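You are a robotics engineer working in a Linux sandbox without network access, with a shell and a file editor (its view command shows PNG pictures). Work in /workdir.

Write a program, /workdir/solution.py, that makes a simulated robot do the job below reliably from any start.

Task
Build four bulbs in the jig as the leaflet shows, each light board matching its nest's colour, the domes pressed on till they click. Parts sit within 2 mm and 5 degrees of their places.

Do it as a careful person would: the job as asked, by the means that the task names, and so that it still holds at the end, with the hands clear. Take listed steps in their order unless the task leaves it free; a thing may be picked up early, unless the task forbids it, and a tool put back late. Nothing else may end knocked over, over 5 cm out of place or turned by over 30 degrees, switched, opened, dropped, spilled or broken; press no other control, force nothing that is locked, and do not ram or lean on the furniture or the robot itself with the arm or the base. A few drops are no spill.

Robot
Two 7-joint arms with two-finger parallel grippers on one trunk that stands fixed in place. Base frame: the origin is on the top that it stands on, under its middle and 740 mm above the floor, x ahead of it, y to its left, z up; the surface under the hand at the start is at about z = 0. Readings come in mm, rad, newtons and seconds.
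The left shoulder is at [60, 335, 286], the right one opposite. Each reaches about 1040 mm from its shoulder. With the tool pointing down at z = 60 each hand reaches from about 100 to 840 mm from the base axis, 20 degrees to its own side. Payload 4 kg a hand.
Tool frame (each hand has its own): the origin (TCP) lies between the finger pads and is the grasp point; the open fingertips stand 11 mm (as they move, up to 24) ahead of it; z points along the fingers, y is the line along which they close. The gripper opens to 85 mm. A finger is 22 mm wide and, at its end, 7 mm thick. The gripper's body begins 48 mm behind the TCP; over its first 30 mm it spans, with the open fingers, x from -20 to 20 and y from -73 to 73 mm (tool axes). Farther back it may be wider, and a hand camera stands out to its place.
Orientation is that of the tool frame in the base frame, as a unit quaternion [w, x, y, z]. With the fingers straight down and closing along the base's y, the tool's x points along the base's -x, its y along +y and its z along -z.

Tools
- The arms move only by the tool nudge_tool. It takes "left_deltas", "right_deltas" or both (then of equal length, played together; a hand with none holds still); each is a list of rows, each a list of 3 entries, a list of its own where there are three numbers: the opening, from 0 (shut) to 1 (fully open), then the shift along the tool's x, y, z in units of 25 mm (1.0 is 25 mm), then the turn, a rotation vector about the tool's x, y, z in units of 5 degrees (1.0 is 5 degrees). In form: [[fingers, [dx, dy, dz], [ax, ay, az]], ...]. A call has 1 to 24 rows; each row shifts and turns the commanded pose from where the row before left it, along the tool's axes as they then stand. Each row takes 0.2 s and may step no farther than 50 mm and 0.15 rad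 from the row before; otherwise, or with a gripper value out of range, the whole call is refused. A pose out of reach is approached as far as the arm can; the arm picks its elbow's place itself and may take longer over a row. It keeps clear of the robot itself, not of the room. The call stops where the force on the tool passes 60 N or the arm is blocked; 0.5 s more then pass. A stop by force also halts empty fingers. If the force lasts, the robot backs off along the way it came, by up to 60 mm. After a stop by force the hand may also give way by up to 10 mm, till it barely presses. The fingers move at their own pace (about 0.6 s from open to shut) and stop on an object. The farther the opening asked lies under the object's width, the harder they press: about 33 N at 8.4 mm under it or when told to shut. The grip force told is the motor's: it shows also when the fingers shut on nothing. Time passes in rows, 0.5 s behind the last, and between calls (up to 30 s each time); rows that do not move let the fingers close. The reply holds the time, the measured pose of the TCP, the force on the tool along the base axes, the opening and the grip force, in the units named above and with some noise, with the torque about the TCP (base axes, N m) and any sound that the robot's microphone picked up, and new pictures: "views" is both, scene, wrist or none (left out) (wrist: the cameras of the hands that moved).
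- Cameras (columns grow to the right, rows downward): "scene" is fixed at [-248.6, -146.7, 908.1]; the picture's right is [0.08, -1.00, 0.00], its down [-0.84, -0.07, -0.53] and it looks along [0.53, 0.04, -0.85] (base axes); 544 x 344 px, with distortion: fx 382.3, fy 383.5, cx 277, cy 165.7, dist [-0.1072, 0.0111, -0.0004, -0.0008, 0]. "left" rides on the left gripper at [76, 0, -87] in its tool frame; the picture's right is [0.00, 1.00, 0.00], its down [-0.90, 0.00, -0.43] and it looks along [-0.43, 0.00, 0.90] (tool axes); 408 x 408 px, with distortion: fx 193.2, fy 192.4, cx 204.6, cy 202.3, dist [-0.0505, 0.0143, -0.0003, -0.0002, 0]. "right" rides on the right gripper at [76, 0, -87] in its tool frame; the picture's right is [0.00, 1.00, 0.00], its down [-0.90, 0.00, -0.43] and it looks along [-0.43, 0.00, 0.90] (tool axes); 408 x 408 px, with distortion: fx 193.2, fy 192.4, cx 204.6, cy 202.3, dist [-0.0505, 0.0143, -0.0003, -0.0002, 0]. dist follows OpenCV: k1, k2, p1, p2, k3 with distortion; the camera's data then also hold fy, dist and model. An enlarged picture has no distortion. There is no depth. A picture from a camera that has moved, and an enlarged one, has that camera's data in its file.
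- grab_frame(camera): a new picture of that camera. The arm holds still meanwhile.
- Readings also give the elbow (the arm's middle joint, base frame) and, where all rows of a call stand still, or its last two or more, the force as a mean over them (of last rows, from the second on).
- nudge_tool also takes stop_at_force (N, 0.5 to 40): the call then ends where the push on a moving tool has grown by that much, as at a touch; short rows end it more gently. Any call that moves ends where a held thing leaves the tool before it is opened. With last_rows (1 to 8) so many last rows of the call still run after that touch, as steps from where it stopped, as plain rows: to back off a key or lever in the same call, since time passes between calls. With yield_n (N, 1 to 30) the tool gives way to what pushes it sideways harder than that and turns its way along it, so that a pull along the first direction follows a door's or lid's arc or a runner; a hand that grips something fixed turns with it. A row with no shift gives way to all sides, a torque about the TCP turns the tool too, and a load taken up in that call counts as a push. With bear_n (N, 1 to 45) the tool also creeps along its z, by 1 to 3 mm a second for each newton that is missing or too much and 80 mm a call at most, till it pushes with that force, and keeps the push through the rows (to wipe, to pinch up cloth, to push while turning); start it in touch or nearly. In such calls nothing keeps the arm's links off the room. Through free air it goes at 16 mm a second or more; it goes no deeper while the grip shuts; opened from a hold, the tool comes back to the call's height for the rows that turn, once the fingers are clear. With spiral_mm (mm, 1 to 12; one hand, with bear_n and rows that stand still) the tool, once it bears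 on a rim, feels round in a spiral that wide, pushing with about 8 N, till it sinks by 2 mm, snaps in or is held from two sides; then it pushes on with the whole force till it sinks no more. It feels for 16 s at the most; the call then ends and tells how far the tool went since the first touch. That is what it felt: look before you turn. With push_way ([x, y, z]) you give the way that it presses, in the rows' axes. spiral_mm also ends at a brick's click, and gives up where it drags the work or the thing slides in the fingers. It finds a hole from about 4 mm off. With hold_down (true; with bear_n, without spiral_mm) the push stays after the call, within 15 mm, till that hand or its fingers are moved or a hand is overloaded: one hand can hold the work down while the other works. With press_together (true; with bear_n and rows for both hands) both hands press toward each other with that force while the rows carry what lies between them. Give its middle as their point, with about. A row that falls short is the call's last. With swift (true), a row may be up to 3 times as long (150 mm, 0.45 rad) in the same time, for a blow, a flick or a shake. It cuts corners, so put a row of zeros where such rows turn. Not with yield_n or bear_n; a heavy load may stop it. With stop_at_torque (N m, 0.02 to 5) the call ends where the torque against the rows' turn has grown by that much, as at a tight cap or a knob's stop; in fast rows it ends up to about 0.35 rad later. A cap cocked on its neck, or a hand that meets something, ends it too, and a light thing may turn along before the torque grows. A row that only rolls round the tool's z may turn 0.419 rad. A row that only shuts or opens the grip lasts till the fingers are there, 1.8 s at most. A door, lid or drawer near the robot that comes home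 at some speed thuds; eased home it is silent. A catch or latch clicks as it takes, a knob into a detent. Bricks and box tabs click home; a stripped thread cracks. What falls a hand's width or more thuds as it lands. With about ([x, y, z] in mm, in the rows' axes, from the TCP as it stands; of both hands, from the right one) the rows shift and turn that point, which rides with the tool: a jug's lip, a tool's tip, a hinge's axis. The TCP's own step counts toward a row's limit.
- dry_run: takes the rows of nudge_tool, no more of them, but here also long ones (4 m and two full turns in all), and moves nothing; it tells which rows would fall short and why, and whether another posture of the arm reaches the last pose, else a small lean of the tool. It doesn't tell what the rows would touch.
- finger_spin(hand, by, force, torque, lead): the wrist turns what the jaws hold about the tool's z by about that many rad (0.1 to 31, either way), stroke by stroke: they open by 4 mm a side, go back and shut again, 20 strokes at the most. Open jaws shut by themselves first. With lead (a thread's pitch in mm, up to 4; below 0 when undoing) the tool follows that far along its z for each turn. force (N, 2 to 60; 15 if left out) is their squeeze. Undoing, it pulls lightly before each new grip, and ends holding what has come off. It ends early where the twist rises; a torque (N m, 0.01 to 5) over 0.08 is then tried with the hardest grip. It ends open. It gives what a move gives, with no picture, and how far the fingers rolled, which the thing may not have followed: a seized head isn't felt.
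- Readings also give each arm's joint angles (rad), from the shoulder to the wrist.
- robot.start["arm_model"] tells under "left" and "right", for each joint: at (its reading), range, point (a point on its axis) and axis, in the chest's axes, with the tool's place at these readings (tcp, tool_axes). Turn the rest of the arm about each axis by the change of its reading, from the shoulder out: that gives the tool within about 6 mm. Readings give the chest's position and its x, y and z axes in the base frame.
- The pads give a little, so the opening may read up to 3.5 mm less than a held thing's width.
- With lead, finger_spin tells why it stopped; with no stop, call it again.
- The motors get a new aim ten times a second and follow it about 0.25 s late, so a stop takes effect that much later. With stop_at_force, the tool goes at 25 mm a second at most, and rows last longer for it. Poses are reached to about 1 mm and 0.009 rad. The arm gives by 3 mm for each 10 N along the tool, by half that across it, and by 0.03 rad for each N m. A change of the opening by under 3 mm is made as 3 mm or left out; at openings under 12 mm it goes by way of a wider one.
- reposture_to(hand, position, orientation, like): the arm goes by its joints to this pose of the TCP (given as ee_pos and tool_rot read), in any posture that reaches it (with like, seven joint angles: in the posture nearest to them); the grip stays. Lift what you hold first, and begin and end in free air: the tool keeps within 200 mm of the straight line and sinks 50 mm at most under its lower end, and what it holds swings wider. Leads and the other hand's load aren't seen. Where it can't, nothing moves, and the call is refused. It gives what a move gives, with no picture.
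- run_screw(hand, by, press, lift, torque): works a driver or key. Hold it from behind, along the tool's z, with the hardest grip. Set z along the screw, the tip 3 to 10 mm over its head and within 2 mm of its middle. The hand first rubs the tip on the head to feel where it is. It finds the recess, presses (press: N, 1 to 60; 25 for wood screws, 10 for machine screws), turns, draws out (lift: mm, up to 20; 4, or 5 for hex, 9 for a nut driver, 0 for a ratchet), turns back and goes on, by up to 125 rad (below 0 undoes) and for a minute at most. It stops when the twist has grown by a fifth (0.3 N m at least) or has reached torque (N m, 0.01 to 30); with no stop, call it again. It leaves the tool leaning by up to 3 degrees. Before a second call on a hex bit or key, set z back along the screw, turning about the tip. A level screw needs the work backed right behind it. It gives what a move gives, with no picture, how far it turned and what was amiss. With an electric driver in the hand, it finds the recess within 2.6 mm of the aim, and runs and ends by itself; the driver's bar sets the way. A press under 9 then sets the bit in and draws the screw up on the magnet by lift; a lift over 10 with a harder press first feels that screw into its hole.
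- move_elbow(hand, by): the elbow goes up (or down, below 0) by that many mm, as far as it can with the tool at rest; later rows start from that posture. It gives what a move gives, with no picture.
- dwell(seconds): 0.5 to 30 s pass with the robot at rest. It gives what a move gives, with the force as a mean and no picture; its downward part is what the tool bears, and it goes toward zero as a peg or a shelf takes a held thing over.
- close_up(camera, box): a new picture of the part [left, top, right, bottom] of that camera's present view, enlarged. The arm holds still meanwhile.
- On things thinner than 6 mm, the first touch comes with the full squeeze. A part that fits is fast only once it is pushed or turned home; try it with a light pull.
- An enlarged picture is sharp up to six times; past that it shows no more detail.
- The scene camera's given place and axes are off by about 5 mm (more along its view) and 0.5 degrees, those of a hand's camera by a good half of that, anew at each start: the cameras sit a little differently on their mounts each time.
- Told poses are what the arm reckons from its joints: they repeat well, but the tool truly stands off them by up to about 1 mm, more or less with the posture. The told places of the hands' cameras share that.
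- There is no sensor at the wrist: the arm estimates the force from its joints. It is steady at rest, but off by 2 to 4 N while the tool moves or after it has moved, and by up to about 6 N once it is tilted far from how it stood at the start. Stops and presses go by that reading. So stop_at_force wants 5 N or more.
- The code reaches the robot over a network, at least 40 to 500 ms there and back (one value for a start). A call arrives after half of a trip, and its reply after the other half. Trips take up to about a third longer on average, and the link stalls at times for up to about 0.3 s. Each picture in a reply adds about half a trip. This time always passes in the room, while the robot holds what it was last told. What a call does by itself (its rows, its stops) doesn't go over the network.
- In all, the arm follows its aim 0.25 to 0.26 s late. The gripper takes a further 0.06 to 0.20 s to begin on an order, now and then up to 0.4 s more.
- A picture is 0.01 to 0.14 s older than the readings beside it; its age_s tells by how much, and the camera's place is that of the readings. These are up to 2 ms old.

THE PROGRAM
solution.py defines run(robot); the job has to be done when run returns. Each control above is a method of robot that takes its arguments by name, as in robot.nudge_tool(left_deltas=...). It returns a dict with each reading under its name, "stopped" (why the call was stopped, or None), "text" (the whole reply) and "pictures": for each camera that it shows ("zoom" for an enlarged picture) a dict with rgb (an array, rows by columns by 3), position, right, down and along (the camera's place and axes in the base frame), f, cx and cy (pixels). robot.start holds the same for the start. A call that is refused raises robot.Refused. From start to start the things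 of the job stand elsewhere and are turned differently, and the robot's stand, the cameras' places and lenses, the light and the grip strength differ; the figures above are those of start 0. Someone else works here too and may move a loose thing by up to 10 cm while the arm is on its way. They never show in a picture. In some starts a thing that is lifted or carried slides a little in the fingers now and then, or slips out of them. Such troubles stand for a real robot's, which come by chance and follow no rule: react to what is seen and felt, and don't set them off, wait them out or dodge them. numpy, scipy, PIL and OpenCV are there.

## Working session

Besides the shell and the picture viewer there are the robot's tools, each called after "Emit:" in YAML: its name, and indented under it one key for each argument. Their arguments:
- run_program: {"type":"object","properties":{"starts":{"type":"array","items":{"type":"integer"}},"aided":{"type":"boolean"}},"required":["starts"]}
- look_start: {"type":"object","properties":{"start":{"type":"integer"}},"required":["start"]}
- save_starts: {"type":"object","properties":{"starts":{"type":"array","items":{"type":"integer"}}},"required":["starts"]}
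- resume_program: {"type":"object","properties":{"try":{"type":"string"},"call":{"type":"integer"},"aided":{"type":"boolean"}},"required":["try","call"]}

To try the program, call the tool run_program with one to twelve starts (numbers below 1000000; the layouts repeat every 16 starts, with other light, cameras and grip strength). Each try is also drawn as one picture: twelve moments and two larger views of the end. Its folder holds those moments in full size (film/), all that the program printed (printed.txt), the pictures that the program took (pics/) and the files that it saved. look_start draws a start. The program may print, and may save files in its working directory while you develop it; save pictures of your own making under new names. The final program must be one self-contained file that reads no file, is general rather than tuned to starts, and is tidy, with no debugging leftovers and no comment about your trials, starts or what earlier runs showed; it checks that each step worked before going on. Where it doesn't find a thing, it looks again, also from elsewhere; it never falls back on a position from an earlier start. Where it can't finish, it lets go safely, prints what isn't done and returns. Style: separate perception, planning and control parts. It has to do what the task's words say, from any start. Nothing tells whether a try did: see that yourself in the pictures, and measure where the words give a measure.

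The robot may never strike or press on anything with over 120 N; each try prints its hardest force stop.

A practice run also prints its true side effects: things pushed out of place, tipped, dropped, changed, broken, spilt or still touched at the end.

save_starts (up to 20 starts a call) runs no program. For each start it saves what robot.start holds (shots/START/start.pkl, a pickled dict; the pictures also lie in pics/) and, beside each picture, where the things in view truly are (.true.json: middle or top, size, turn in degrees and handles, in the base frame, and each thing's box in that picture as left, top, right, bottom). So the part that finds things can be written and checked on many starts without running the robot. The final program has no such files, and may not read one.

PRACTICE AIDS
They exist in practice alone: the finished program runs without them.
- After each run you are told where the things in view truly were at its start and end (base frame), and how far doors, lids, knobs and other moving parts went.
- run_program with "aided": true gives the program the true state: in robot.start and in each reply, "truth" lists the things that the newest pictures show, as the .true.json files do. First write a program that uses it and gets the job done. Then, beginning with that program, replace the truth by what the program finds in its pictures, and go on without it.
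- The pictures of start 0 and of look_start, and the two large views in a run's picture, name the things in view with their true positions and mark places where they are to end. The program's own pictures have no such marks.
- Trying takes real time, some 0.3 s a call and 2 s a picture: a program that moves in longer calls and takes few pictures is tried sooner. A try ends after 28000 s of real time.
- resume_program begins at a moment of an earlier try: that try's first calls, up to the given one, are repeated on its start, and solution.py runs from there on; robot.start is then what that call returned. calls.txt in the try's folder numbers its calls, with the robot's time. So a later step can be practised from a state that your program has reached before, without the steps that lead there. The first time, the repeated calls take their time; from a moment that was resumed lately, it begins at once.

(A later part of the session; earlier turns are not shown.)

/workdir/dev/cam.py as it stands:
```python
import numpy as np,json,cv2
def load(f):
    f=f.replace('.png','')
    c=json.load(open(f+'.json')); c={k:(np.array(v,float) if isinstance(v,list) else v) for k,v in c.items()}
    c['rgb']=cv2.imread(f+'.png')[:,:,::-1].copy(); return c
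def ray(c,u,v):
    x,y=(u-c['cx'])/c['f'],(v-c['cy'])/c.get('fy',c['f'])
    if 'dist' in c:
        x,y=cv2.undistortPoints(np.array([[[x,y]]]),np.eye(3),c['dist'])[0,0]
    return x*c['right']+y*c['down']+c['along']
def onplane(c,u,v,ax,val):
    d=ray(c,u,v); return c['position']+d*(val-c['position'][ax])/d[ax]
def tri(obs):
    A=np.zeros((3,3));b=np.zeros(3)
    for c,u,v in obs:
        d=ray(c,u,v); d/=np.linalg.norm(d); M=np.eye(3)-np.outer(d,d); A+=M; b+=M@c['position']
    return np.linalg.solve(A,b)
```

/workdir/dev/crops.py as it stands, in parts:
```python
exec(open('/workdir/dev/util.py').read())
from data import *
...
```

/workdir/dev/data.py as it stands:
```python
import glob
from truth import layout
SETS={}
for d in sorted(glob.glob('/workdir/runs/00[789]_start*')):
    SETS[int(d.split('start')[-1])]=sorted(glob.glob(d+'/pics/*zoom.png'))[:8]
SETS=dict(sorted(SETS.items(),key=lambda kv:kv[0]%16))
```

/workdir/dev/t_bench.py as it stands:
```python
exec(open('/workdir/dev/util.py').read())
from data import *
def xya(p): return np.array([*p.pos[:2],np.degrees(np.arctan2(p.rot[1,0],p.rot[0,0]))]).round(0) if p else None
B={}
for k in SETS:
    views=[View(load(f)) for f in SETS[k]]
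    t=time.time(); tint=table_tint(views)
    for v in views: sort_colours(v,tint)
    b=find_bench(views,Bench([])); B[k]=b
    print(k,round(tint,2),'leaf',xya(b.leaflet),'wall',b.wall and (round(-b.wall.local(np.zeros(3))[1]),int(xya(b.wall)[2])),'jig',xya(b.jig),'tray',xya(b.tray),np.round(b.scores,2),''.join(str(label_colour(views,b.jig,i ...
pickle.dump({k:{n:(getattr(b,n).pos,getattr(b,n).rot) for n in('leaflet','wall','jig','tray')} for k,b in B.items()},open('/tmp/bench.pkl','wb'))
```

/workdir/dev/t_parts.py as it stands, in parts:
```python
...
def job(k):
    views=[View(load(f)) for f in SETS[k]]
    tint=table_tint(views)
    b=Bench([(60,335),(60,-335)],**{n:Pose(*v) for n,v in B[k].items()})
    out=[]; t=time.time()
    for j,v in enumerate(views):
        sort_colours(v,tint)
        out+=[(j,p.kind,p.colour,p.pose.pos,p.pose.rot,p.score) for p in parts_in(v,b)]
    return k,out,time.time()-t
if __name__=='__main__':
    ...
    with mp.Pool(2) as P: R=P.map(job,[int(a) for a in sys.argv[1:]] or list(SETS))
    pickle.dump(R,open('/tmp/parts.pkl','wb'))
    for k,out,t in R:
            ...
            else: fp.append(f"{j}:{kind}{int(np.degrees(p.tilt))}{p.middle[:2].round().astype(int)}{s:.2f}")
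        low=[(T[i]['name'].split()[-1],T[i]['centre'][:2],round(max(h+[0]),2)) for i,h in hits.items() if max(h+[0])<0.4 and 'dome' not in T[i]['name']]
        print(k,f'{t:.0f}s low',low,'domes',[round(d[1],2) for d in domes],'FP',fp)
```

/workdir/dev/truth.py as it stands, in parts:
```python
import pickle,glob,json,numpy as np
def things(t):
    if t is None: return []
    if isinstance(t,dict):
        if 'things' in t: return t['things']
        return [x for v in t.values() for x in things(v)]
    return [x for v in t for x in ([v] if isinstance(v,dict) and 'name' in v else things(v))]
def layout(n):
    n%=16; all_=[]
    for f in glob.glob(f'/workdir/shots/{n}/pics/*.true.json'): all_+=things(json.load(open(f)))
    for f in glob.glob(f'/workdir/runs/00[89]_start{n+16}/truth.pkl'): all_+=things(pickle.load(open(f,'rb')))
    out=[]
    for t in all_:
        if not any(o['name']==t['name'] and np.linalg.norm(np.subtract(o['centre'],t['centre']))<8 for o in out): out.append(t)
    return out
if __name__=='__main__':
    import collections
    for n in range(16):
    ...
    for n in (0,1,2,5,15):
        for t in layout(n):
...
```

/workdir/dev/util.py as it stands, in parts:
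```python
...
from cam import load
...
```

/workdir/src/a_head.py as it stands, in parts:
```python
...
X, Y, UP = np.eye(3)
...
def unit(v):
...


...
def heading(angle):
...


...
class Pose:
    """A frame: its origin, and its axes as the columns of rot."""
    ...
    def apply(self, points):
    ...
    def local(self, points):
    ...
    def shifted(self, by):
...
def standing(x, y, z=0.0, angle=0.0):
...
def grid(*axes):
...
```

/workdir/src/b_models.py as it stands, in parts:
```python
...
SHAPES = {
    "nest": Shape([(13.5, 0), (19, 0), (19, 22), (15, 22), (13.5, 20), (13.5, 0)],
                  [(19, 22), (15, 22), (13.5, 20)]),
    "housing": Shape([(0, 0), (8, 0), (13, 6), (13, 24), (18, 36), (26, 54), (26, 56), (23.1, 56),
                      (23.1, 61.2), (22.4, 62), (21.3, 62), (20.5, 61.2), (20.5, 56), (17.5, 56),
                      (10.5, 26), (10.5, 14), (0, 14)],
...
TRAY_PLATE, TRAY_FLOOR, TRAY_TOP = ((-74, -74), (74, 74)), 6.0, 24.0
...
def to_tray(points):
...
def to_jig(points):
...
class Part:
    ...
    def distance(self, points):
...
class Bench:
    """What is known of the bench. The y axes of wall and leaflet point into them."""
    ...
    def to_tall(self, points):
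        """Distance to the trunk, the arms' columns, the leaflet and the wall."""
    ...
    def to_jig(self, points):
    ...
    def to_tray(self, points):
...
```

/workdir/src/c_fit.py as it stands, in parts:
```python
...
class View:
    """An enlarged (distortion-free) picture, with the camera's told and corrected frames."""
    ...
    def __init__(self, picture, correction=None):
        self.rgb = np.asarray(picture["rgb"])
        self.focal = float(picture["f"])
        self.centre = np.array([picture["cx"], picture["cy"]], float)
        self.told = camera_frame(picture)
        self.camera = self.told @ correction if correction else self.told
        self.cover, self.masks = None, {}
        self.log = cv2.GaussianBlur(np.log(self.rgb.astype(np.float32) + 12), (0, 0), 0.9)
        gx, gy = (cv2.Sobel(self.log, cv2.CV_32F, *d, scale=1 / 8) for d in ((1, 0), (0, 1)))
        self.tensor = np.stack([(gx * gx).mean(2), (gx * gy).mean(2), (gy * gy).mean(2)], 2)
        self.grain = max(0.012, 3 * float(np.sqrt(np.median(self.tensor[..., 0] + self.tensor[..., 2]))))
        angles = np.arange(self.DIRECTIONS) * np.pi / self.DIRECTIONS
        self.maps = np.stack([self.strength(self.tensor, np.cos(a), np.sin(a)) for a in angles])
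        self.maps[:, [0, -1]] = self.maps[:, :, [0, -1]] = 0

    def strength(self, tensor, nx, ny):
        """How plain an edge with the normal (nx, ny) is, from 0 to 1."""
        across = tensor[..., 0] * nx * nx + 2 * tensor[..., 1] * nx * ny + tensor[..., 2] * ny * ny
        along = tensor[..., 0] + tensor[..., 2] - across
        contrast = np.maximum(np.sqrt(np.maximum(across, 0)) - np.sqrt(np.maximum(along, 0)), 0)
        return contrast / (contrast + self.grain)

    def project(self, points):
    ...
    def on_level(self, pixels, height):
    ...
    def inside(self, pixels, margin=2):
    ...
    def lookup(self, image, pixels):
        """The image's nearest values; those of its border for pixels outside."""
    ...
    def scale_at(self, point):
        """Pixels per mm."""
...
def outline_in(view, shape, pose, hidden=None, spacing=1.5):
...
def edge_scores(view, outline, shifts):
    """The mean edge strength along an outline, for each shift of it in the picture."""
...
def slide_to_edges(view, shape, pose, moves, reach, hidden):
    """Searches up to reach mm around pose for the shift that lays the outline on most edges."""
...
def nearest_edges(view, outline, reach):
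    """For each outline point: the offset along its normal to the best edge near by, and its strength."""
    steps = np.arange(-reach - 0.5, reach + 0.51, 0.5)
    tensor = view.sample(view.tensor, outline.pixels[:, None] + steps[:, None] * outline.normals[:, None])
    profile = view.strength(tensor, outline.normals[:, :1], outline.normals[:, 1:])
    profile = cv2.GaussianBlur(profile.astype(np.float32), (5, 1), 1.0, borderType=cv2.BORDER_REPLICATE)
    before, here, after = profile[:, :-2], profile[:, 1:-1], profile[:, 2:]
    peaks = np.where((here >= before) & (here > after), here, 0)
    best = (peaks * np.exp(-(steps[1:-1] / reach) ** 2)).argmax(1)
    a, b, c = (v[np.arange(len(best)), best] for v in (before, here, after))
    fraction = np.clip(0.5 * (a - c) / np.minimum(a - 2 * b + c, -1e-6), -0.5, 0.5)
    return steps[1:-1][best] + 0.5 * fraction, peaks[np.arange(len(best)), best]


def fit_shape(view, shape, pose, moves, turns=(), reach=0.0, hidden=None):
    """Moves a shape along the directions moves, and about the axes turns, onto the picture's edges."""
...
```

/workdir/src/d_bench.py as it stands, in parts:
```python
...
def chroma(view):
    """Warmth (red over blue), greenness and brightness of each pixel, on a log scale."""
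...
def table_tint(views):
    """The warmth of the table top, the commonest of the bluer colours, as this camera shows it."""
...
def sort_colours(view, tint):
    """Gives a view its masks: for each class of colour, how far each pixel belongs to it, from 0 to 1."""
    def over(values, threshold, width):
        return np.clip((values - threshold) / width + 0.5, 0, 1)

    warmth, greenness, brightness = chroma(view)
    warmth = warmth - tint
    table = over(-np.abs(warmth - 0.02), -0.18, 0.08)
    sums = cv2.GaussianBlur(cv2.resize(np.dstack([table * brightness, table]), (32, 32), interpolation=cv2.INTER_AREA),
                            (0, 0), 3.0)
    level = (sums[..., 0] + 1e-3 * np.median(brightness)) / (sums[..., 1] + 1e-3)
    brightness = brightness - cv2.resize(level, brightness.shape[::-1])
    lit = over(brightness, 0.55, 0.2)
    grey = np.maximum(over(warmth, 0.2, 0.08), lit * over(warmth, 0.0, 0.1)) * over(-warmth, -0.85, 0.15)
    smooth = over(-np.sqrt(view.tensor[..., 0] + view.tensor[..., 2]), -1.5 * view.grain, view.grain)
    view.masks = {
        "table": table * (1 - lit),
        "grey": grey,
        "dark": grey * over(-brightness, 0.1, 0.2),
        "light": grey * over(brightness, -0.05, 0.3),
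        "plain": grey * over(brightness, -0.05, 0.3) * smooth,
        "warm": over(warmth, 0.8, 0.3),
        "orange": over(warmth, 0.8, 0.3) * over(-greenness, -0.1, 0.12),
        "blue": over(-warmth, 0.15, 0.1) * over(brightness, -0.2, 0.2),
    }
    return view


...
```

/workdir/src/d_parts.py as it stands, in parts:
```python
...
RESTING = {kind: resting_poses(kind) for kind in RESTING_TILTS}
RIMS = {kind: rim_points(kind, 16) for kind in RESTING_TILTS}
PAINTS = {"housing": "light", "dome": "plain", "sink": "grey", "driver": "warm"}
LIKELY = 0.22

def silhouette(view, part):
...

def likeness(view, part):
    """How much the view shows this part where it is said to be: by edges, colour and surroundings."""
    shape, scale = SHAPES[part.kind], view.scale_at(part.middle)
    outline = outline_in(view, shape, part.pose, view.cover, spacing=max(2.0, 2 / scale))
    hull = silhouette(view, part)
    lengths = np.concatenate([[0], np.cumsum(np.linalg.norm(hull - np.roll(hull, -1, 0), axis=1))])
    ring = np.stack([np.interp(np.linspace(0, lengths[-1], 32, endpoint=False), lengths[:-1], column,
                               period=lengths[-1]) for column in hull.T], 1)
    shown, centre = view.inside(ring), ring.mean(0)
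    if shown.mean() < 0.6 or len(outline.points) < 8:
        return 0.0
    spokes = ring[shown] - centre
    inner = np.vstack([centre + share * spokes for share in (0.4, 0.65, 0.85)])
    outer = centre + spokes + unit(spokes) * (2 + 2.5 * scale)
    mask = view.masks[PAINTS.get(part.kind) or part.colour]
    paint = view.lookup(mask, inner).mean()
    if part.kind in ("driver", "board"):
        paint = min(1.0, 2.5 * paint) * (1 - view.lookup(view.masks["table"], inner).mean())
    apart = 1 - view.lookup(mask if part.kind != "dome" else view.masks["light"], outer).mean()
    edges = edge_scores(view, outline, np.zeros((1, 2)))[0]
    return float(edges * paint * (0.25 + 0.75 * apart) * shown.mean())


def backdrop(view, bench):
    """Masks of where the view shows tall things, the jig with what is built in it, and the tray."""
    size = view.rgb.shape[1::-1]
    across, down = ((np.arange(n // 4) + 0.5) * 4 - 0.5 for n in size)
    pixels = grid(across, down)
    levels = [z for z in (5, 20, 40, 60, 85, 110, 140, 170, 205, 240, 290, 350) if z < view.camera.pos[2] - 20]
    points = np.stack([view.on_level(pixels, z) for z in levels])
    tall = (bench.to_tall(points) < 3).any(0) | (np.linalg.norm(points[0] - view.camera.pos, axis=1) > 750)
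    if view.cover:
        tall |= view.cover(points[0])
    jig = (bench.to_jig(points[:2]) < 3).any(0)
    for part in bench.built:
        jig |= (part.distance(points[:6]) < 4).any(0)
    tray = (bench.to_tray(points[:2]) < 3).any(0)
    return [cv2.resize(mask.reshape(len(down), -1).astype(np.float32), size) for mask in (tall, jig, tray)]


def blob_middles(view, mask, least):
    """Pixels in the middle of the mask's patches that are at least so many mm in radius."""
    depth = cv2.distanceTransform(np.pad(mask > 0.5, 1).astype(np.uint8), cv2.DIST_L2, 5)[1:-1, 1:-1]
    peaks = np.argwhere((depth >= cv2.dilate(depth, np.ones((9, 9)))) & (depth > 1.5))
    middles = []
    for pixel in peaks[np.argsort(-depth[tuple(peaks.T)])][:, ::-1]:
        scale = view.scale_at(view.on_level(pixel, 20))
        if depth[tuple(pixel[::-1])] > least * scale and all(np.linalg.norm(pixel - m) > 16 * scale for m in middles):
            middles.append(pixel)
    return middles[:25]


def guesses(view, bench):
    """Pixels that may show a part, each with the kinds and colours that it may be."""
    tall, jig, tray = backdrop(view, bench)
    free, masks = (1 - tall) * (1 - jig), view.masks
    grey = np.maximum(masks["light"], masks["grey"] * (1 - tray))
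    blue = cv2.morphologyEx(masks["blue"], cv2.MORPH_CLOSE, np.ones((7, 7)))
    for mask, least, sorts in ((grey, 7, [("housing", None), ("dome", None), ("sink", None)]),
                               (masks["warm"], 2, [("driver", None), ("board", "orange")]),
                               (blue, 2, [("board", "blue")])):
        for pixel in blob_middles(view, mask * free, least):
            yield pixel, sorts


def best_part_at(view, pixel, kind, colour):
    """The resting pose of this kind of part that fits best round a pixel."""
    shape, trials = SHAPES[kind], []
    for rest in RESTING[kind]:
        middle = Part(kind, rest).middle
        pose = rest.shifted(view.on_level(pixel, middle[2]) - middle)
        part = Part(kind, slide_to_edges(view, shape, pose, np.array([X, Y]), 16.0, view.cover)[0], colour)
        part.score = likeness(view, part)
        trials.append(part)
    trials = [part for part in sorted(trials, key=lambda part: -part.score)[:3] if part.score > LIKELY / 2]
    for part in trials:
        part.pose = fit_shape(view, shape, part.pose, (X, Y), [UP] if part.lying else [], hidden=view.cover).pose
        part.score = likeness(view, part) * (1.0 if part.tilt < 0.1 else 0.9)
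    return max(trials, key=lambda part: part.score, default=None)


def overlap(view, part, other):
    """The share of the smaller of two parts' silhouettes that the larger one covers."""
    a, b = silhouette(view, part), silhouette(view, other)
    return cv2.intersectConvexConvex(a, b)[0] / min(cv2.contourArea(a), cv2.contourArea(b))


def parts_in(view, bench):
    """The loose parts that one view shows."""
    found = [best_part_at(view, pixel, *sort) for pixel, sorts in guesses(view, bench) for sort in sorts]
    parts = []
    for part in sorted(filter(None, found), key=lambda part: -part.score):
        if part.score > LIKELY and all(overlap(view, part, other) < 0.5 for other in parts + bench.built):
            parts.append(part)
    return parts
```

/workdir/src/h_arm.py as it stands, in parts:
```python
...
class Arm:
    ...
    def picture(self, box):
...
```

View /tmp/m.png

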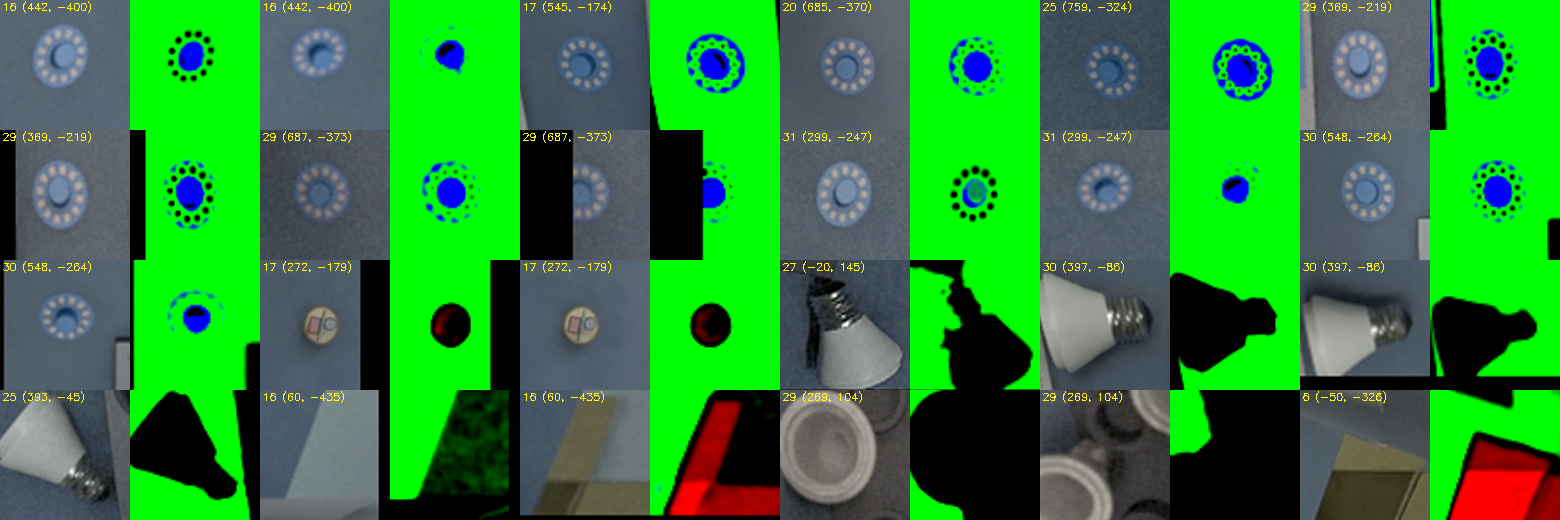

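```bash
cd /workdir && python3 - <<'EOF'
p='/workdir/src/c_fit.py'; s=open(p).read()
s=s.replace('''        self.maps = np.stack([self.strength(self.tensor, np.cos(a), np.sin(a)) for a in angles])
''','''        ridges = [cv2.morphologyEx(self.contrast(self.tensor, np.cos(a), np.sin(a)), cv2.MORPH_TOPHAT, np.ones((9, 9)))
                  for a in angles]
        self.maps = self.strength(np.stack(ridges))
''')
s=s.replace('''    def strength(self, tensor, nx, ny):
        """How plain an edge with the normal (nx, ny) is, from 0 to 1."""
''','''    @staticmethod
    def contrast(tensor, nx, ny):
        """The contrast of an edge with the normal (nx, ny)."""
''')
s=s.replace('''        contrast = np.maximum(np.sqrt(np.maximum(across, 0)) - np.sqrt(np.maximum(along, 0)), 0)
        return contrast / (contrast + self.grain)
''','''        return np.maximum(np.sqrt(np.maximum(across, 0)) - np.sqrt(np.maximum(along, 0)), 0).astype(np.float32)

    def strength(self, contrast):
        """How plain an edge of this contrast is, from 0 to 1."""
        return contrast / (contrast + self.grain)
''')
s=s.replace("profile = view.strength(tensor, outline.normals[:, :1], outline.normals[:, 1:])","profile = view.strength(view.contrast(tensor, outline.normals[:, :1], outline.normals[:, 1:]))")
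s=s.replace("profile.astype(np.float32), (5, 1)","profile, (5, 1)")
open(p,'w').write(s)

p='/workdir/src/d_bench.py'; s=open(p).read()
i=s.index('    lit = over(brightness'); j=s.index('    return view\n')
s=s[:i]+'''    slope = np.sqrt(view.tensor[..., 0] + view.tensor[..., 2])
    busy = over(cv2.GaussianBlur(slope, (0, 0), 1.5), 0.025 + 0.4 * view.grain, 0.015)
    table *= (1 - over(brightness, 0.4, 0.2)) * (1 - busy * over(brightness, 0.03, 0.1))
    grey = np.maximum(over(warmth, 0.2, 0.08), over(brightness, 0.55, 0.2) * over(warmth, 0.05, 0.1))
    grey *= over(-warmth, -0.85, 0.15)
    light = grey * over(brightness, -0.05, 0.3)
    view.masks = {
        "table": table,
        "grey": grey,
        "light": light,
        "dark": grey * over(-brightness, 0.1, 0.2),
        "plain": light * over(-slope, -0.03 - 0.6 * view.grain, 0.02),
        "warm": over(warmth, 0.65, 0.3),
        "orange": over(warmth, 0.7, 0.3) * over(-greenness, -0.1, 0.12),
        "blue": over(-warmth, -0.02, 0.15) * over(brightness, -0.25, 0.2) * (1 - table),
    }
'''+s[j:]
open(p,'w').write(s)

p='/workdir/src/d_parts.py'; s=open(p).read()
i=s.index('    mask = view.masks[PAINTS'); j=s.index('def backdrop')
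s=s[:i]+'''    mask, enough = PAINTS[part.colour or part.kind]
    paint = min(1.0, view.lookup(view.masks[mask], inner).mean() / enough)
    solid = 1 - view.lookup(view.masks["table"], inner).mean()
    apart = view.lookup(view.masks["ground"], outer).mean()
    edges = edge_scores(view, outline, np.zeros((1, 2)))[0]
    return float(edges * paint * solid * apart * shown.mean())


'''+s[j:]
s=s.replace('''PAINTS = {"housing": "light", "dome": "plain", "sink": "grey", "driver": "warm"}''','''PAINTS = {"housing": ("light", 0.75), "dome": ("plain", 0.95), "sink": ("grey", 0.95), "driver": ("warm", 0.3),
          "orange": ("orange", 0.7), "blue": ("blue", 0.4)}''')
s=s.replace('''    grey = np.maximum(masks["light"], masks["grey"] * (1 - tray))
''','''    masks["ground"] = np.maximum.reduce([masks["table"], 0.7 * tall, 0.9 * jig, tray * (1 - masks["light"] / 2)])
    grey = np.maximum(masks["light"], masks["grey"] * (1 - tray))
''')
s=s.replace('''(masks["warm"], 2, [''','''(cv2.dilate(masks["warm"], np.ones((3, 3))), 2, [''')
open(p,'w').write(s)
EOF
python3 dev/t_bench.py | cut -c1-150 | awk '{print}' | tail -16 | cut -d']' -f4-; OMP_NUM_THREADS=1 python3 dev/t_parts.py
```

```text
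 [0.69 0.95 0.81] oobb 1.1
 [0.76 0.97 0.97] oobb 1.1
 [0.72 0.85 0.85] oobb 1.1
 [0.78 0.84 0.84] oobb 1.1
 [0.74 0.96 0.79] oobb 1.2
 [0.75 0.96 0.63] oobb 1.1
 [0.78 0.84 0.92] oobb 1.1
 [0.76 0.91 0.84] oobb 1.1
 [0.7  0.93 0.75] oobb 1.1
 [0.76 0.96 0.98] oobb 1.1
 [0.82 0.96 0.83] oobb 1.1
 [0.67 0.89 0.77] oobb 1.2
 [0.6  0.9  0.92] oobb 1.1
 [0.71 0.9  0.6 ] oobb 1.1
 [0.71 0.84 0.76] oobb 1.2
 [0.75 0.92 0.95] oobb 1.1
16 9s low [] domes [0.79, 0.55, 0.76, 0.73] FP ['2:housing0[ 606 -275]0.57', '3:housing0[ 417 -473]0.50']
17 11s low [('board', [795.0, -320.0], 0.39)] domes [0.76, 0.81, 0.55, 0.68] FP ['3:housing0[ 539 -382]0.68', '3:housing0[ 460 -468]0.59', '7:driver89[-272 -112]0.28']
18 13s low [] domes [0.84, 0.69, 0.24, 0.78] FP ['1:housing0[ 365 -242]0.70', '2:housing0[ 581 -288]0.63', '3:housing0[ 547 -488]0.67', '3:housing0[ 581 -288]0.51', '7:driver89[-274 -121]0.24']
3 12s low [] domes [0.74, 0.75, 0.51, 0.81] FP ['0:driver89[ 325 -135]0.29', '1:driver89[ 328 -132]0.29', '3:housing0[ 454 -516]0.51', '4:housing73[447 285]0.27']
20 10s low [] domes [0.79, 0.84] FP ['1:housing0[ 399 -461]0.58', '3:housing0[ 496 -349]0.65', '3:housing0[ 413 -471]0.53', '3:housing0[ 543 -617]0.51', '7:driver89[-277 -120]0.22']
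21 10s low [] domes [0.61, 0.74, 0.77, 0.63] FP ['0:housing0[ 464 -126]0.62', '2:housing0[ 763 -164]0.50', '6:sink0[149  97]0.29']
6 12s low [('board', [758.0, -327.0], 0)] domes [0.77, 0.79, 0.84, 0.76] FP ['2:housing0[ 554 -306]0.58', '2:driver0[ 753 -330]0.31', '3:housing0[ 576 -404]0.67', '3:housing0[ 554 -306]0.61', '3:sink0[ 681 -381]0.26', '5:housing180[ 397 -233]0.39', '7:board0[-241  -22]0.23']
23 12s low [('board', [735.0, -210.0], 0)] domes [0.79, 0.76] FP ['0:driver89[ 731 -220]0.25', '1:housing0[ 367 -280]0.66', '1:housing0[ 378 -440]0.54', '2:driver89[ 738 -212]0.27', '3:housing0[ 478 -389]0.62', '3:housing0[ 538 -562]0.54', '3:housing0[ 391 -451]0.49']
24 10s low [] domes [0.71, 0.76, 0.57, 0.54] FP ['3:housing0[ 439 -511]0.52', '3:housing73[ 334 -428]0.27', '4:housing73[351 241]0.29', '4:driver89[ 493 -162]0.26', '7:board0[-247  -24]0.23']
25 10s low [] domes [0.59, 0.73, 0.74, 0.4] FP ['0:sink0[404 -44]0.24', '1:housing0[ 380 -292]0.56', '3:housing0[ 495 -362]0.52']
26 11s low [] domes [0.77, 0.78, 0.72] FP ['3:housing0[ 545 -407]0.61', '3:housing0[ 509 -546]0.51', '7:sink0[105  42]0.34']
27 11s low [('housing', [-20.0, 145.0], 0.26)] domes [0.8, 0.69, 0.77, 0.5] FP ['3:housing0[ 564 -301]0.52', '3:housing0[ 498 -338]0.51']
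28 11s low [('housing', [63.0, 121.0], 0.36)] domes [0.85, 0.82, 0.79] FP ['2:housing0[ 591 -320]0.62', '3:housing0[ 549 -491]0.65', '3:housing0[ 591 -320]0.65', '4:sink0[169  68]0.25']
29 11s low [('sink', [386.0, -45.0], 0.35), ('board', [750.0, -295.0], 0.35), ('housing', [147.0, -169.0], 0.37), ('sink', [327.0, -306.0], 0.39)] domes [0.46, 0.77, 0.62] FP ['1:housing73[ 170 -305]0.33', '3:housing0[ 510 -519]0.50', '6:dome180[276 106]0.39']
30 10s low [] domes [0.5, 0.8, 0.59, 0.4] FP ['3:housing0[ 453 -525]0.52', '5:driver0[ 346 -330]0.28']
31 9s low [('housing', [283.0, 219.0], 0.37), ('sink', [547.0, -172.0], 0.35)] domes [0.76, 0.65, 0.49, 0.73] FP ['3:housing0[ 588 -284]0.34', '3:housing0[ 440 -373]0.33', '5:dome0[216 -76]0.41']
```

```bash
cd /workdir && python3 - <<'EOF'
p='/workdir/src/c_fit.py'; s=open(p).read()
s=s.replace('''        self.maps = self.strength(np.stack(ridges))
''','''        self.maps = np.stack([ridge / (cv2.dilate(ridge, np.ones((3, 3))) + self.grain) for ridge in ridges])
''')
open(p,'w').write(s)
p='/workdir/src/d_bench.py'; s=open(p).read()
s=s.replace('over(-greenness, -0.1, 0.12)','over(0.25 * (warmth + tint) - greenness, 0.0, 0.1)')
open(p,'w').write(s)
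p='/workdir/src/d_parts.py'; s=open(p).read()
s=s.replace('''    solid = 1 - view''','''    if part.kind == "housing" and not part.lying:
        paint *= min(1.0, 1.4 - view.lookup(view.masks["plain"], inner[len(spokes):]).mean())
    solid = 1 - view''')
s=s.replace("LIKELY = 0.22","LIKELY = 0.18")
open(p,'w').write(s)
EOF
sed -i 's/max(h+\[0\])<0.4/max(h+[0])<0.33/' dev/t_parts.py; OMP_NUM_THREADS=1 python3 dev/t_parts.py
```

```text
16 9s low [] domes [0.74, 0.49, 0.72, 0.69] FP ['3:housing0[ 417 -473]0.40']
17 11s low [] domes [0.68, 0.74, 0.48, 0.59] FP ['3:housing0[ 460 -468]0.44', '7:driver0[-263 -109]0.19']
18 13s low [] domes [0.79, 0.65, 0.72] FP ['1:housing0[ 365 -242]0.52', '1:housing0[ 532 -470]0.19', '2:housing0[ 581 -288]0.47', '3:housing0[ 547 -489]0.47', '3:driver89[ 402 -355]0.20', '7:driver89[-274 -121]0.19', '7:board0[-245  -23]0.19']
3 12s low [('sink', [147.0, -231.0], 0.32)] domes [0.71, 0.69, 0.46, 0.77] FP ['0:driver89[ 328 -132]0.21']
20 10s low [] domes [0.73, 0.48, 0.79, 0.44] FP ['3:housing0[ 496 -349]0.49', '3:housing0[ 413 -472]0.42']
21 10s low [] domes [0.54, 0.66, 0.66, 0.55] FP ['0:housing0[ 464 -126]0.49', '6:sink0[148  98]0.22']
6 12s low [] domes [0.7, 0.69, 0.76, 0.71] FP ['2:housing0[ 554 -306]0.42', '3:housing0[ 554 -306]0.44', '3:sink0[ 682 -381]0.20', '5:housing180[ 399 -234]0.29']
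23 12s low [] domes [0.73, 0.69, 0.48, 0.43] FP ['3:housing0[ 478 -389]0.47', '3:housing0[ 391 -451]0.39']
24 11s low [] domes [0.6, 0.71, 0.5, 0.48] FP ['3:housing73[ 334 -428]0.20', '4:housing73[351 241]0.24', '7:board0[-247  -25]0.18']
25 9s low [] domes [0.53, 0.66, 0.46, 0.68] FP ['0:sink0[404 -44]0.18', '3:housing0[ 495 -362]0.41']
26 11s low [] domes [0.7, 0.72, 0.64, 0.45] FP ['7:sink0[105  42]0.25']
27 11s low [('housing', [-20.0, 145.0], 0.22), ('housing', [285.0, 199.0], 0)] domes [0.76, 0.63, 0.74, 0.44] FP ['6:dome0[301 214]0.37']
28 11s low [('sink', [523.0, -174.0], 0.32)] domes [0.8, 0.77, 0.74, 0.51] FP ['4:sink0[178  74]0.23', '7:board0[-245  -28]0.18']
29 12s low [('sink', [386.0, -45.0], 0.28), ('sink', [534.0, -183.0], 0.29), ('housing', [147.0, -169.0], 0.29), ('sink', [327.0, -306.0], 0.3)] domes [0.41, 0.73, 0.56, 0.42] FP ['6:dome180[276 106]0.32']
30 10s low [] domes [0.44, 0.75, 0.53, 0.36] FP ['3:housing0[ 453 -525]0.40', '5:driver0[ 346 -330]0.21']
31 10s low [('housing', [369.0, -38.0], 0.32), ('housing', [283.0, 219.0], 0), ('sink', [547.0, -172.0], 0.26), ('housing', [225.0, -84.0], 0.31), ('sink', [541.0, -557.0], 0.27)] domes [0.72, 0.6, 0.44, 0.68] FP ['3:housing0[ 440 -373]0.28', '4:dome180[221 -79]0.31', '5:dome0[216 -76]0.34', '6:dome180[287 226]0.30']
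```

```bash
cd /workdir && cat > /tmp/t.py <<'EOF'
exec(open('/workdir/dev/util.py').read())
from data import *
R=pickle.load(open('/tmp/parts.pkl','rb'))
rows={'housing':[],'dome':[]}
for k,out,t in R:
    views=[View(load(f)) for f in SETS[k]]; tint=table_tint(views)
    for v in views: sort_colours(v,tint)
    T=layout(k)
    for j,kind,col,pos,rot,s in out:
        if kind not in('housing','dome') or abs(rot[2,2])<0.9 or s<0.25: continue
        v=views[j]; p=Part(kind,Pose(pos,rot)); px=v.project(p.middle if kind=='dome' else p.pose.apply(50*UP))
        hs=[x for x in T if 'housing' in x['name'] and np.linalg.norm(v.project(np.array([*x['centre'][:2],50.]))-px)<15]
        true='housing' if hs else 'dome'
        br=chroma(v)[2]; f=[]
        for kk in ('housing','dome'):
            z=50 if kk=='housing' else 20
            pose=slide_to_edges(v,SHAPES[kk],standing(*v.on_level(px,z)[:2]),np.array([X,Y]),12,None)[0]
            fit=fit_shape(v,SHAPES[kk],pose,(X,Y)); pose=fit.pose
            o=outline_in(v,SHAPES[kk],pose); f+=[edge_scores(v,o,np.zeros((1,2)))[0],fit.support]
            if kk=='housing':
                ring=lambda r,z: v.lookup(br,v.project(pose.apply(np.array([r*heading(a)+z*UP for a in np.arange(24)*np.pi/12]))))
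                hollow=np.median(ring(21,59))-np.median(np.concatenate([ring(13,56),ring(8,56)]))
        rows[true].append(f+[hollow])
for t,r in rows.items():
    r=np.array(r); print(t,len(r)); print(np.percentile(np.column_stack([r,r[:,0]/r[:,2]]),[0,2,10,50,90,98,100],axis=0))
EOF
python3 /tmp/t.py
```

```text
housing 98
[[0.35 0.33 0.37 0.3  0.37 0.67]
 [0.42 0.38 0.38 0.39 0.41 0.71]
 [0.45 0.42 0.43 0.44 0.43 0.77]
 [0.53 0.56 0.55 0.52 0.54 0.95]
 [0.58 0.63 0.66 0.68 0.7  1.24]
 [0.6  0.68 0.69 0.72 0.79 1.56]
 [0.62 0.69 0.73 0.82 0.84 1.65]]
dome 115
[[ 0.28  0.19  0.54  0.63 -0.29  0.41]
 [ 0.31  0.2   0.57  0.65 -0.26  0.45]
 [ 0.35  0.23  0.61  0.68 -0.24  0.47]
 [ 0.41  0.27  0.72  0.81 -0.19  0.58]
 [ 0.5   0.35  0.83  1.   -0.15  0.72]
 [ 0.51  0.39  0.86  1.   -0.13  0.76]
 [ 0.53  0.4   0.88  1.   -0.1   0.78]]
```

```bash
cd /workdir && python3 - <<'EOF'
p='/workdir/src/d_bench.py'; s=open(p).read()
s=s.replace('''    view.masks = {
''','''    view.brightness = brightness
    view.masks = {
''')
open(p,'w').write(s)
p='/workdir/src/c_fit.py'; s=open(p).read()
s=s.replace("self.cover, self.masks = None, {}","self.cover, self.brightness, self.masks = None, None, {}")
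open(p,'w').write(s)
p='/workdir/src/d_parts.py'; s=open(p).read()
i=s.index('def likeness'); j=s.index('def backdrop')
s=s[:i]+'''def probes(view, part):
    """Pixels inside a part's silhouette, pixels round it, and the share of it that is in the picture."""
    hull = silhouette(view, part)
    lengths = np.concatenate([[0], np.cumsum(np.linalg.norm(hull - np.roll(hull, -1, 0), axis=1))])
    ring = np.stack([np.interp(np.linspace(0, lengths[-1], 32, endpoint=False), lengths[:-1], column,
                               period=lengths[-1]) for column in hull.T], 1)
    shown, centre = view.inside(ring), ring.mean(0)
    spokes = ring[shown] - centre
    inner = np.vstack([centre + share * spokes for share in (0.4, 0.65, 0.85)])
    return inner, centre + spokes + unit(spokes) * (2 + 2.5 * view.scale_at(part.middle)), shown.mean()


def hollowness(view, part):
    """How much darker the middle of a part's top is than its rim; much for a housing, little for a dome."""
    ring = np.array([heading(a) for a in np.arange(24) * np.pi / 12])
    top = SHAPES[part.kind].height * (0.92 if part.kind == "housing" else 0.55) * UP
    rim, middle = (np.median(view.lookup(view.brightness, view.project(part.pose.apply(r * ring + top))))
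                   for r in (21.5, 11))
    return rim - middle


def likeness(view, part):
    """How much the view shows this part where it is said to be: by edges, colour and surroundings."""
    inner, outer, shown = probes(view, part)
    outline = outline_in(view, SHAPES[part.kind], part.pose, view.cover, max(2.0, 2 / view.scale_at(part.middle)))
    if shown < 0.6 or len(outline.points) < 8:
        return 0.0
    mask, enough = PAINTS[part.colour or part.kind]
    paint = min(1.0, view.lookup(view.masks[mask], inner).mean() / enough)
    if part.kind in ("housing", "dome") and part.tilt < 0.1:
        paint *= np.clip(0.75 + (hollowness(view, part) - 0.15) * (3 if part.kind == "housing" else -3), 0.2, 1)
    solid = 1 - view.lookup(view.masks["table"], inner).mean()
    apart = view.lookup(view.masks["ground"], outer).mean()
    edges = edge_scores(view, outline, np.zeros((1, 2)))[0]
    return float(edges * paint * solid * apart * shown * (0.7 if part.tilt > 2.5 else 1.0))


def shows_gone(view, part):
    """Whether the view shows the bare table where the part should be."""
    if view.camera.local(part.middle)[2] < 50:
        return False
    inner, _, shown = probes(view, part)
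    return shown > 0.5 and view.lookup(view.masks["table"], inner).mean() > 0.65


'''+s[j:]
s=s.replace(" * (1.0 if part.tilt < 0.1 else 0.9)","")
s=s.replace('"housing": ("light", 0.75), "dome": ("plain", 0.95)','"housing": ("light", 0.65), "dome": ("plain", 0.7)')
s+='''def clash(part, other):
    """Whether two sightings can't both be true."""
    return min(part.distance(other.middle), other.distance(part.middle)) < 6


def take_stock(bench, views):
    """Brings the list of loose parts up to date with new views."""
    seen = sorted((part for view in views for part in parts_in(view, bench)), key=lambda part: -part.score)
    parts = []
    for part in seen + bench.parts:
        if not any(clash(part, other) for other in parts) and not any(shows_gone(view, part) for view in views):
            parts.append(part)
    bench.parts = sorted(parts, key=lambda part: -part.score)


'''
open(p,'w').write(s)
p='/workdir/dev/t_parts.py'; s=open(p).read()
s=s.replace('''    for j,v in enumerate(views):
        sort_colours(v,tint)
        out+=[(j,p.kind,p.colour,p.pose.pos,p.pose.rot,p.score) for p in parts_in(v,b)]
''','''    for v in views: sort_colours(v,tint)
    take_stock(b,views)
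    out=[(0,p.kind,p.colour,p.pose.pos,p.pose.rot,p.score) for p in b.parts]
''')
open(p,'w').write(s)
EOF
OMP_NUM_THREADS=1 python3 dev/t_parts.py
```

```text
16 9s low [] domes [0.81, 0.79, 0.78, 0.62] FP []
17 11s low [] domes [0.84, 0.76, 0.75, 0.6] FP ['0:driver89[-268 -118]0.19']
18 13s low [] domes [0.84, 0.82, 0.81, 0.59] FP ['0:driver89[-274 -121]0.21', '0:board0[-245  -23]0.19']
3 12s low [('sink', [147.0, -231.0], 0.32)] domes [0.83, 0.83, 0.82, 0.56] FP []
20 10s low [] domes [0.87, 0.86, 0.64, 0.6] FP ['0:driver89[-277 -120]0.20']
21 10s low [] domes [0.78, 0.78, 0.69, 0.67] FP ['0:driver89[-271 -117]0.20']
6 12s low [] domes [0.84, 0.82, 0.8, 0.78] FP []
23 12s low [] domes [0.82, 0.76, 0.63, 0.58] FP []
24 10s low [] domes [0.86, 0.75, 0.66, 0.62] FP ['0:board0[-247  -25]0.18']
25 9s low [] domes [0.74, 0.73, 0.6, 0.6] FP []
26 10s low [] domes [0.8, 0.77, 0.76, 0.61] FP ['0:sink0[105  42]0.25']
27 10s low [('housing', [-20.0, 145.0], 0.28)] domes [0.78, 0.76, 0.64, 0.58] FP []
28 10s low [('sink', [523.0, -174.0], 0.32)] domes [0.85, 0.83, 0.82, 0.67] FP ['0:sink0[178  74]0.23', '0:board0[-245  -28]0.18']
29 11s low [('sink', [386.0, -45.0], 0.28), ('sink', [534.0, -183.0], 0.29), ('housing', [147.0, -169.0], 0.29), ('sink', [327.0, -306.0], 0.3)] domes [0.79, 0.66, 0.54, 0.54] FP []
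30 10s low [] domes [0.87, 0.68, 0.58, 0.49] FP []
31 9s low [('housing', [283.0, 219.0], 0), ('sink', [547.0, -172.0], 0.26), ('housing', [225.0, -84.0], 0), ('sink', [541.0, -557.0], 0.27)] domes [0.72, 0.72, 0.66, 0.56] FP ['0:dome180[221 -79]0.33', '0:dome180[287 226]0.32']
```

```bash
cd /workdir && cat > /tmp/t.py <<'EOF'
exec(open('/workdir/dev/util.py').read())
from data import *
B=pickle.load(open('/tmp/bench.pkl','rb'))
for k,kind,xy in [(31,'housing',(283,219)),(31,'housing',(225,-84)),(29,'housing',(147,-169)),(29,'sink',(386,-45)),(31,'sink',(541,-557)),(3,'sink',(147,-231)),(27,'housing',(-20,145)),(26,'sink',(105,42))]:
    views=[View(load(f)) for f in SETS[k]]; tint=table_tint(views)
    b=Bench([(60,335),(60,-335)],**{n:Pose(*v) for n,v in B[k].items()})
    for j,v in enumerate(views):
        P=np.array([*xy,30. if kind=='housing' else 7])
        if not v.inside(v.project(P),8): continue
        sort_colours(v,tint); list(guesses(v,b))
        p=best_part_at(v,v.project(P),kind,None)
        if not p: print(k,j,'none'); continue
        inner,outer,shown=probes(v,p); o=outline_in(v,SHAPES[kind],p.pose,None,2/v.scale_at(P))
        print(k,j,kind,round(p.tilt,1),p.middle,'score %.2f edges %.2f paint %.2f solid %.2f apart %.2f shown %.2f hollow %.2f grain %.3f'%(p.score,edge_scores(v,o,np.zeros((1,2)))[0],v.lookup(v.masks[PAINTS[kind][0]],inner).mean(),1-v.lookup(v.masks['table'],inner).mean(),v.lookup(v.masks['ground'],outer).mean(),shown,hollowness(v,p),v.grain))
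EOF
python3 /tmp/t.py
```

```text
31 6 housing 0.0 [283.94 219.94  31.  ] score 0.30 edges 0.42 paint 1.00 solid 1.00 apart 0.73 shown 1.00 hollow 0.43 grain 0.060
31 4 housing 0.0 [225.27 -84.64  31.  ] score 0.31 edges 0.42 paint 0.98 solid 1.00 apart 0.73 shown 1.00 hollow 0.53 grain 0.053
31 5 housing 0.0 [225.31 -84.65  31.  ] score 0.31 edges 0.43 paint 0.97 solid 1.00 apart 0.72 shown 1.00 hollow 0.54 grain 0.043
31 7 housing 0.0 [225.65 -85.52  31.  ] score 0.31 edges 0.49 paint 0.77 solid 1.00 apart 0.65 shown 1.00 hollow 0.61 grain 0.052
29 5 housing 0.0 [ 148.3  -167.48   31.  ] score 0.29 edges 0.45 paint 0.93 solid 1.00 apart 0.65 shown 1.00 hollow 0.54 grain 0.038
29 7 housing 0.0 [ 146.95 -171.16   31.  ] score 0.40 edges 0.50 paint 0.74 solid 0.96 apart 0.88 shown 0.94 hollow 0.47 grain 0.048
29 4 sink 0.0 [388.   -43.68   7.  ] score 0.27 edges 0.43 paint 0.97 solid 0.97 apart 0.65 shown 1.00 hollow -0.50 grain 0.044
31 3 sink 0.0 [ 543.04 -558.76    7.  ] score 0.29 edges 0.52 paint 0.90 solid 0.90 apart 0.65 shown 1.00 hollow -1.08 grain 0.039
3 5 sink 0.0 [ 145.75 -228.94    7.  ] score 0.33 edges 0.52 paint 0.90 solid 0.90 apart 0.73 shown 1.00 hollow -0.83 grain 0.021
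3 7 sink 0.0 [ 143.06 -230.8     7.  ] score 0.17 edges 0.52 paint 0.74 solid 0.77 apart 0.88 shown 0.62 hollow -0.85 grain 0.028
27 7 housing 1.3 [-16.86 145.36  19.74] score 0.28 edges 0.45 paint 0.62 solid 0.83 apart 0.97 shown 0.81 hollow -0.10 grain 0.055
26 7 sink 0.0 [110.09  49.18   7.  ] score 0.39 edges 0.47 paint 1.00 solid 1.00 apart 0.82 shown 1.00 hollow 0.07 grain 0.038
```

```bash
cd /workdir && python3 - <<'EOF'
p='/workdir/src/d_parts.py'; s=open(p).read()
s=s.replace("(2 + 2.5 * view.scale_at(part.middle))","(4 + 2.5 * view.scale_at(part.middle))")
s=s.replace('''    solid = 1 - view.lookup(view.masks["table"], inner).mean()
    apart = view.lookup(view.masks["ground"], outer).mean()
''','''    solid = 1 - view.lookup(view.masks["bare"], inner).mean()
    apart = min(1.0, view.lookup(view.masks["ground"], outer).mean() / 0.85)
''')
s=s.replace("(0.7 if part.tilt > 2.5 else 1.0)","(0.55 if part.tilt > 2.5 else 1.0)")
s=s.replace('''return shown > 0.5 and view.lookup(view.masks["table"], inner).mean() > 0.65''','''return shown > 0.5 and view.lookup(view.masks["bare"], inner).mean() > 0.65''')
s=s.replace("the bare table where","the bare table or tray where")
i=s.index('def backdrop'); j=s.index('def blob_middles')
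s=s[:i]+'''def mark_backdrop(view, bench):
    """Adds masks of where the view shows the known things, and of what a part may be seen against."""
    size = view.rgb.shape[1::-1]
    across, down = ((np.arange(n // 4) + 0.5) * 4 - 0.5 for n in size)
    pixels = grid(across, down)
    levels = [z for z in (5, 20, 40, 60, 85, 110, 140, 170, 205, 240, 290, 350) if z < view.camera.pos[2] - 20]
    points = np.stack([view.on_level(pixels, z) for z in levels])
    tall = (bench.to_tall(points) < 3).any(0) | (np.linalg.norm(points[0] - view.camera.pos, axis=1) > 750)
    if view.cover:
        tall |= view.cover(points[0])
    jig = (bench.to_jig(points[:2]) < 3).any(0)
    for part in bench.built:
        jig |= (part.distance(points[:6]) < 4).any(0)
    tray = (bench.to_tray(points[:2]) < 3).any(0)
    tall, jig, tray = (cv2.resize(m.reshape(len(down), -1).astype(np.float32), size) for m in (tall, jig, tray))
    masks = view.masks
    masks["open"] = (1 - tall) * (1 - jig)
    masks["bare"] = np.maximum(masks["table"], masks["open"] * tray * masks["grey"] * (view.brightness < 0))
    masks["ground"] = np.maximum.reduce([masks["table"], 0.7 * tall, 0.9 * jig, tray * (1 - masks["light"] / 2)])


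'''+s[j:]
i=s.index('def guesses'); j=s.index('def overlap')
s=s[:i]+'''def guesses(view):
    """Pixels that may show a part, each with the kinds and colours that it may be."""
    masks = view.masks
    warm = cv2.dilate(masks["warm"], np.ones((3, 3)))
    blue = cv2.morphologyEx(masks["blue"], cv2.MORPH_CLOSE, np.ones((7, 7)))
    for mask, least, sorts in (
            (masks["grey"] * (1 - masks["bare"]), 7, [("housing", None), ("dome", None), ("sink", None)]),
            (warm, 2, [("driver", None), ("board", "orange")]), (blue, 2, [("board", "blue")])):
        for pixel in blob_middles(view, mask * masks["open"], least):
            yield pixel, sorts


def best_part_at(view, bench, pixel, kind, colour):
    """The resting pose of this kind of part that fits best round a pixel."""
    shape, trials = SHAPES[kind], []
    for rest in RESTING[kind]:
        rest = rest.shifted(bench.floor_at(view.on_level(pixel, shape.height / 2)) * UP)
        middle = Part(kind, rest).middle
        pose = rest.shifted(view.on_level(pixel, middle[2]) - middle)
        part = Part(kind, slide_to_edges(view, shape, pose, np.array([X, Y]), 16.0, view.cover)[0], colour)
        part.score = likeness(view, part)
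        trials.append(part)
    trials = [part for part in sorted(trials, key=lambda part: -part.score)[:3] if part.score > LIKELY / 2]
    for part in trials:
        part.pose = fit_shape(view, shape, part.pose, (X, Y), [UP] if part.lying else [], hidden=view.cover).pose
        part.score = likeness(view, part)
    return max(trials, key=lambda part: part.score, default=None)


'''+s[j:]
s=s.replace('''    found = [best_part_at(view, pixel, *sort) for pixel, sorts in guesses(view, bench) for sort in sorts]
''','''    mark_backdrop(view, bench)
    found = [best_part_at(view, bench, pixel, *sort) for pixel, sorts in guesses(view) for sort in sorts]
''')
s=s.replace("LIKELY = 0.18","LIKELY = 0.22")
open(p,'w').write(s)
p='/workdir/src/b_models.py'; s=open(p).read()
s=s.rstrip()+'''

    def floor_at(self, point):
        """The height of the level top under a point."""
        return TRAY_FLOOR if self.to_tray(point * [1, 1, 0] - 20 * UP) < -8 else 0.0


'''
open(p,'w').write(s)
EOF
OMP_NUM_THREADS=1 python3 dev/t_parts.py
```

```text
16 10s low [] domes [0.81, 0.79, 0.78, 0.62] FP []
17 11s low [] domes [0.84, 0.77, 0.75, 0.6] FP ['0:driver89[-268 -118]0.27']
18 12s low [] domes [0.84, 0.83, 0.82, 0.6] FP ['0:driver89[-274 -121]0.28']
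3 11s low [] domes [0.83, 0.83, 0.82, 0.56] FP ['0:driver89[-260 -121]0.24']
20 11s low [] domes [0.87, 0.86, 0.64, 0.6] FP ['0:driver89[-277 -120]0.28']
21 10s low [] domes [0.78, 0.78, 0.7, 0.67] FP ['0:driver89[-270 -122]0.27', '0:driver89[  74 -445]0.25']
6 11s low [] domes [0.84, 0.82, 0.81, 0.78] FP []
23 11s low [] domes [0.82, 0.76, 0.63, 0.58] FP []
24 11s low [] domes [0.86, 0.76, 0.66, 0.62] FP []
25 11s low [] domes [0.74, 0.73, 0.6, 0.6] FP []
26 13s low [] domes [0.8, 0.77, 0.75, 0.61] FP []
27 9s low [('housing', [-20.0, 145.0], 0.29)] domes [0.78, 0.76, 0.66, 0.58] FP []
28 11s low [] domes [0.86, 0.83, 0.82, 0.67] FP []
29 12s low [('driver', [392.0, 175.0], 0)] domes [0.79, 0.68, 0.54, 0.54] FP ['0:driver89[400 188]0.44']
30 11s low [] domes [0.87, 0.68, 0.58, 0.5] FP ['0:housing73[  37 -194]0.42']
31 11s low [] domes [0.72, 0.72, 0.66, 0.57] FP ['0:driver89[-274 -120]0.23']
```

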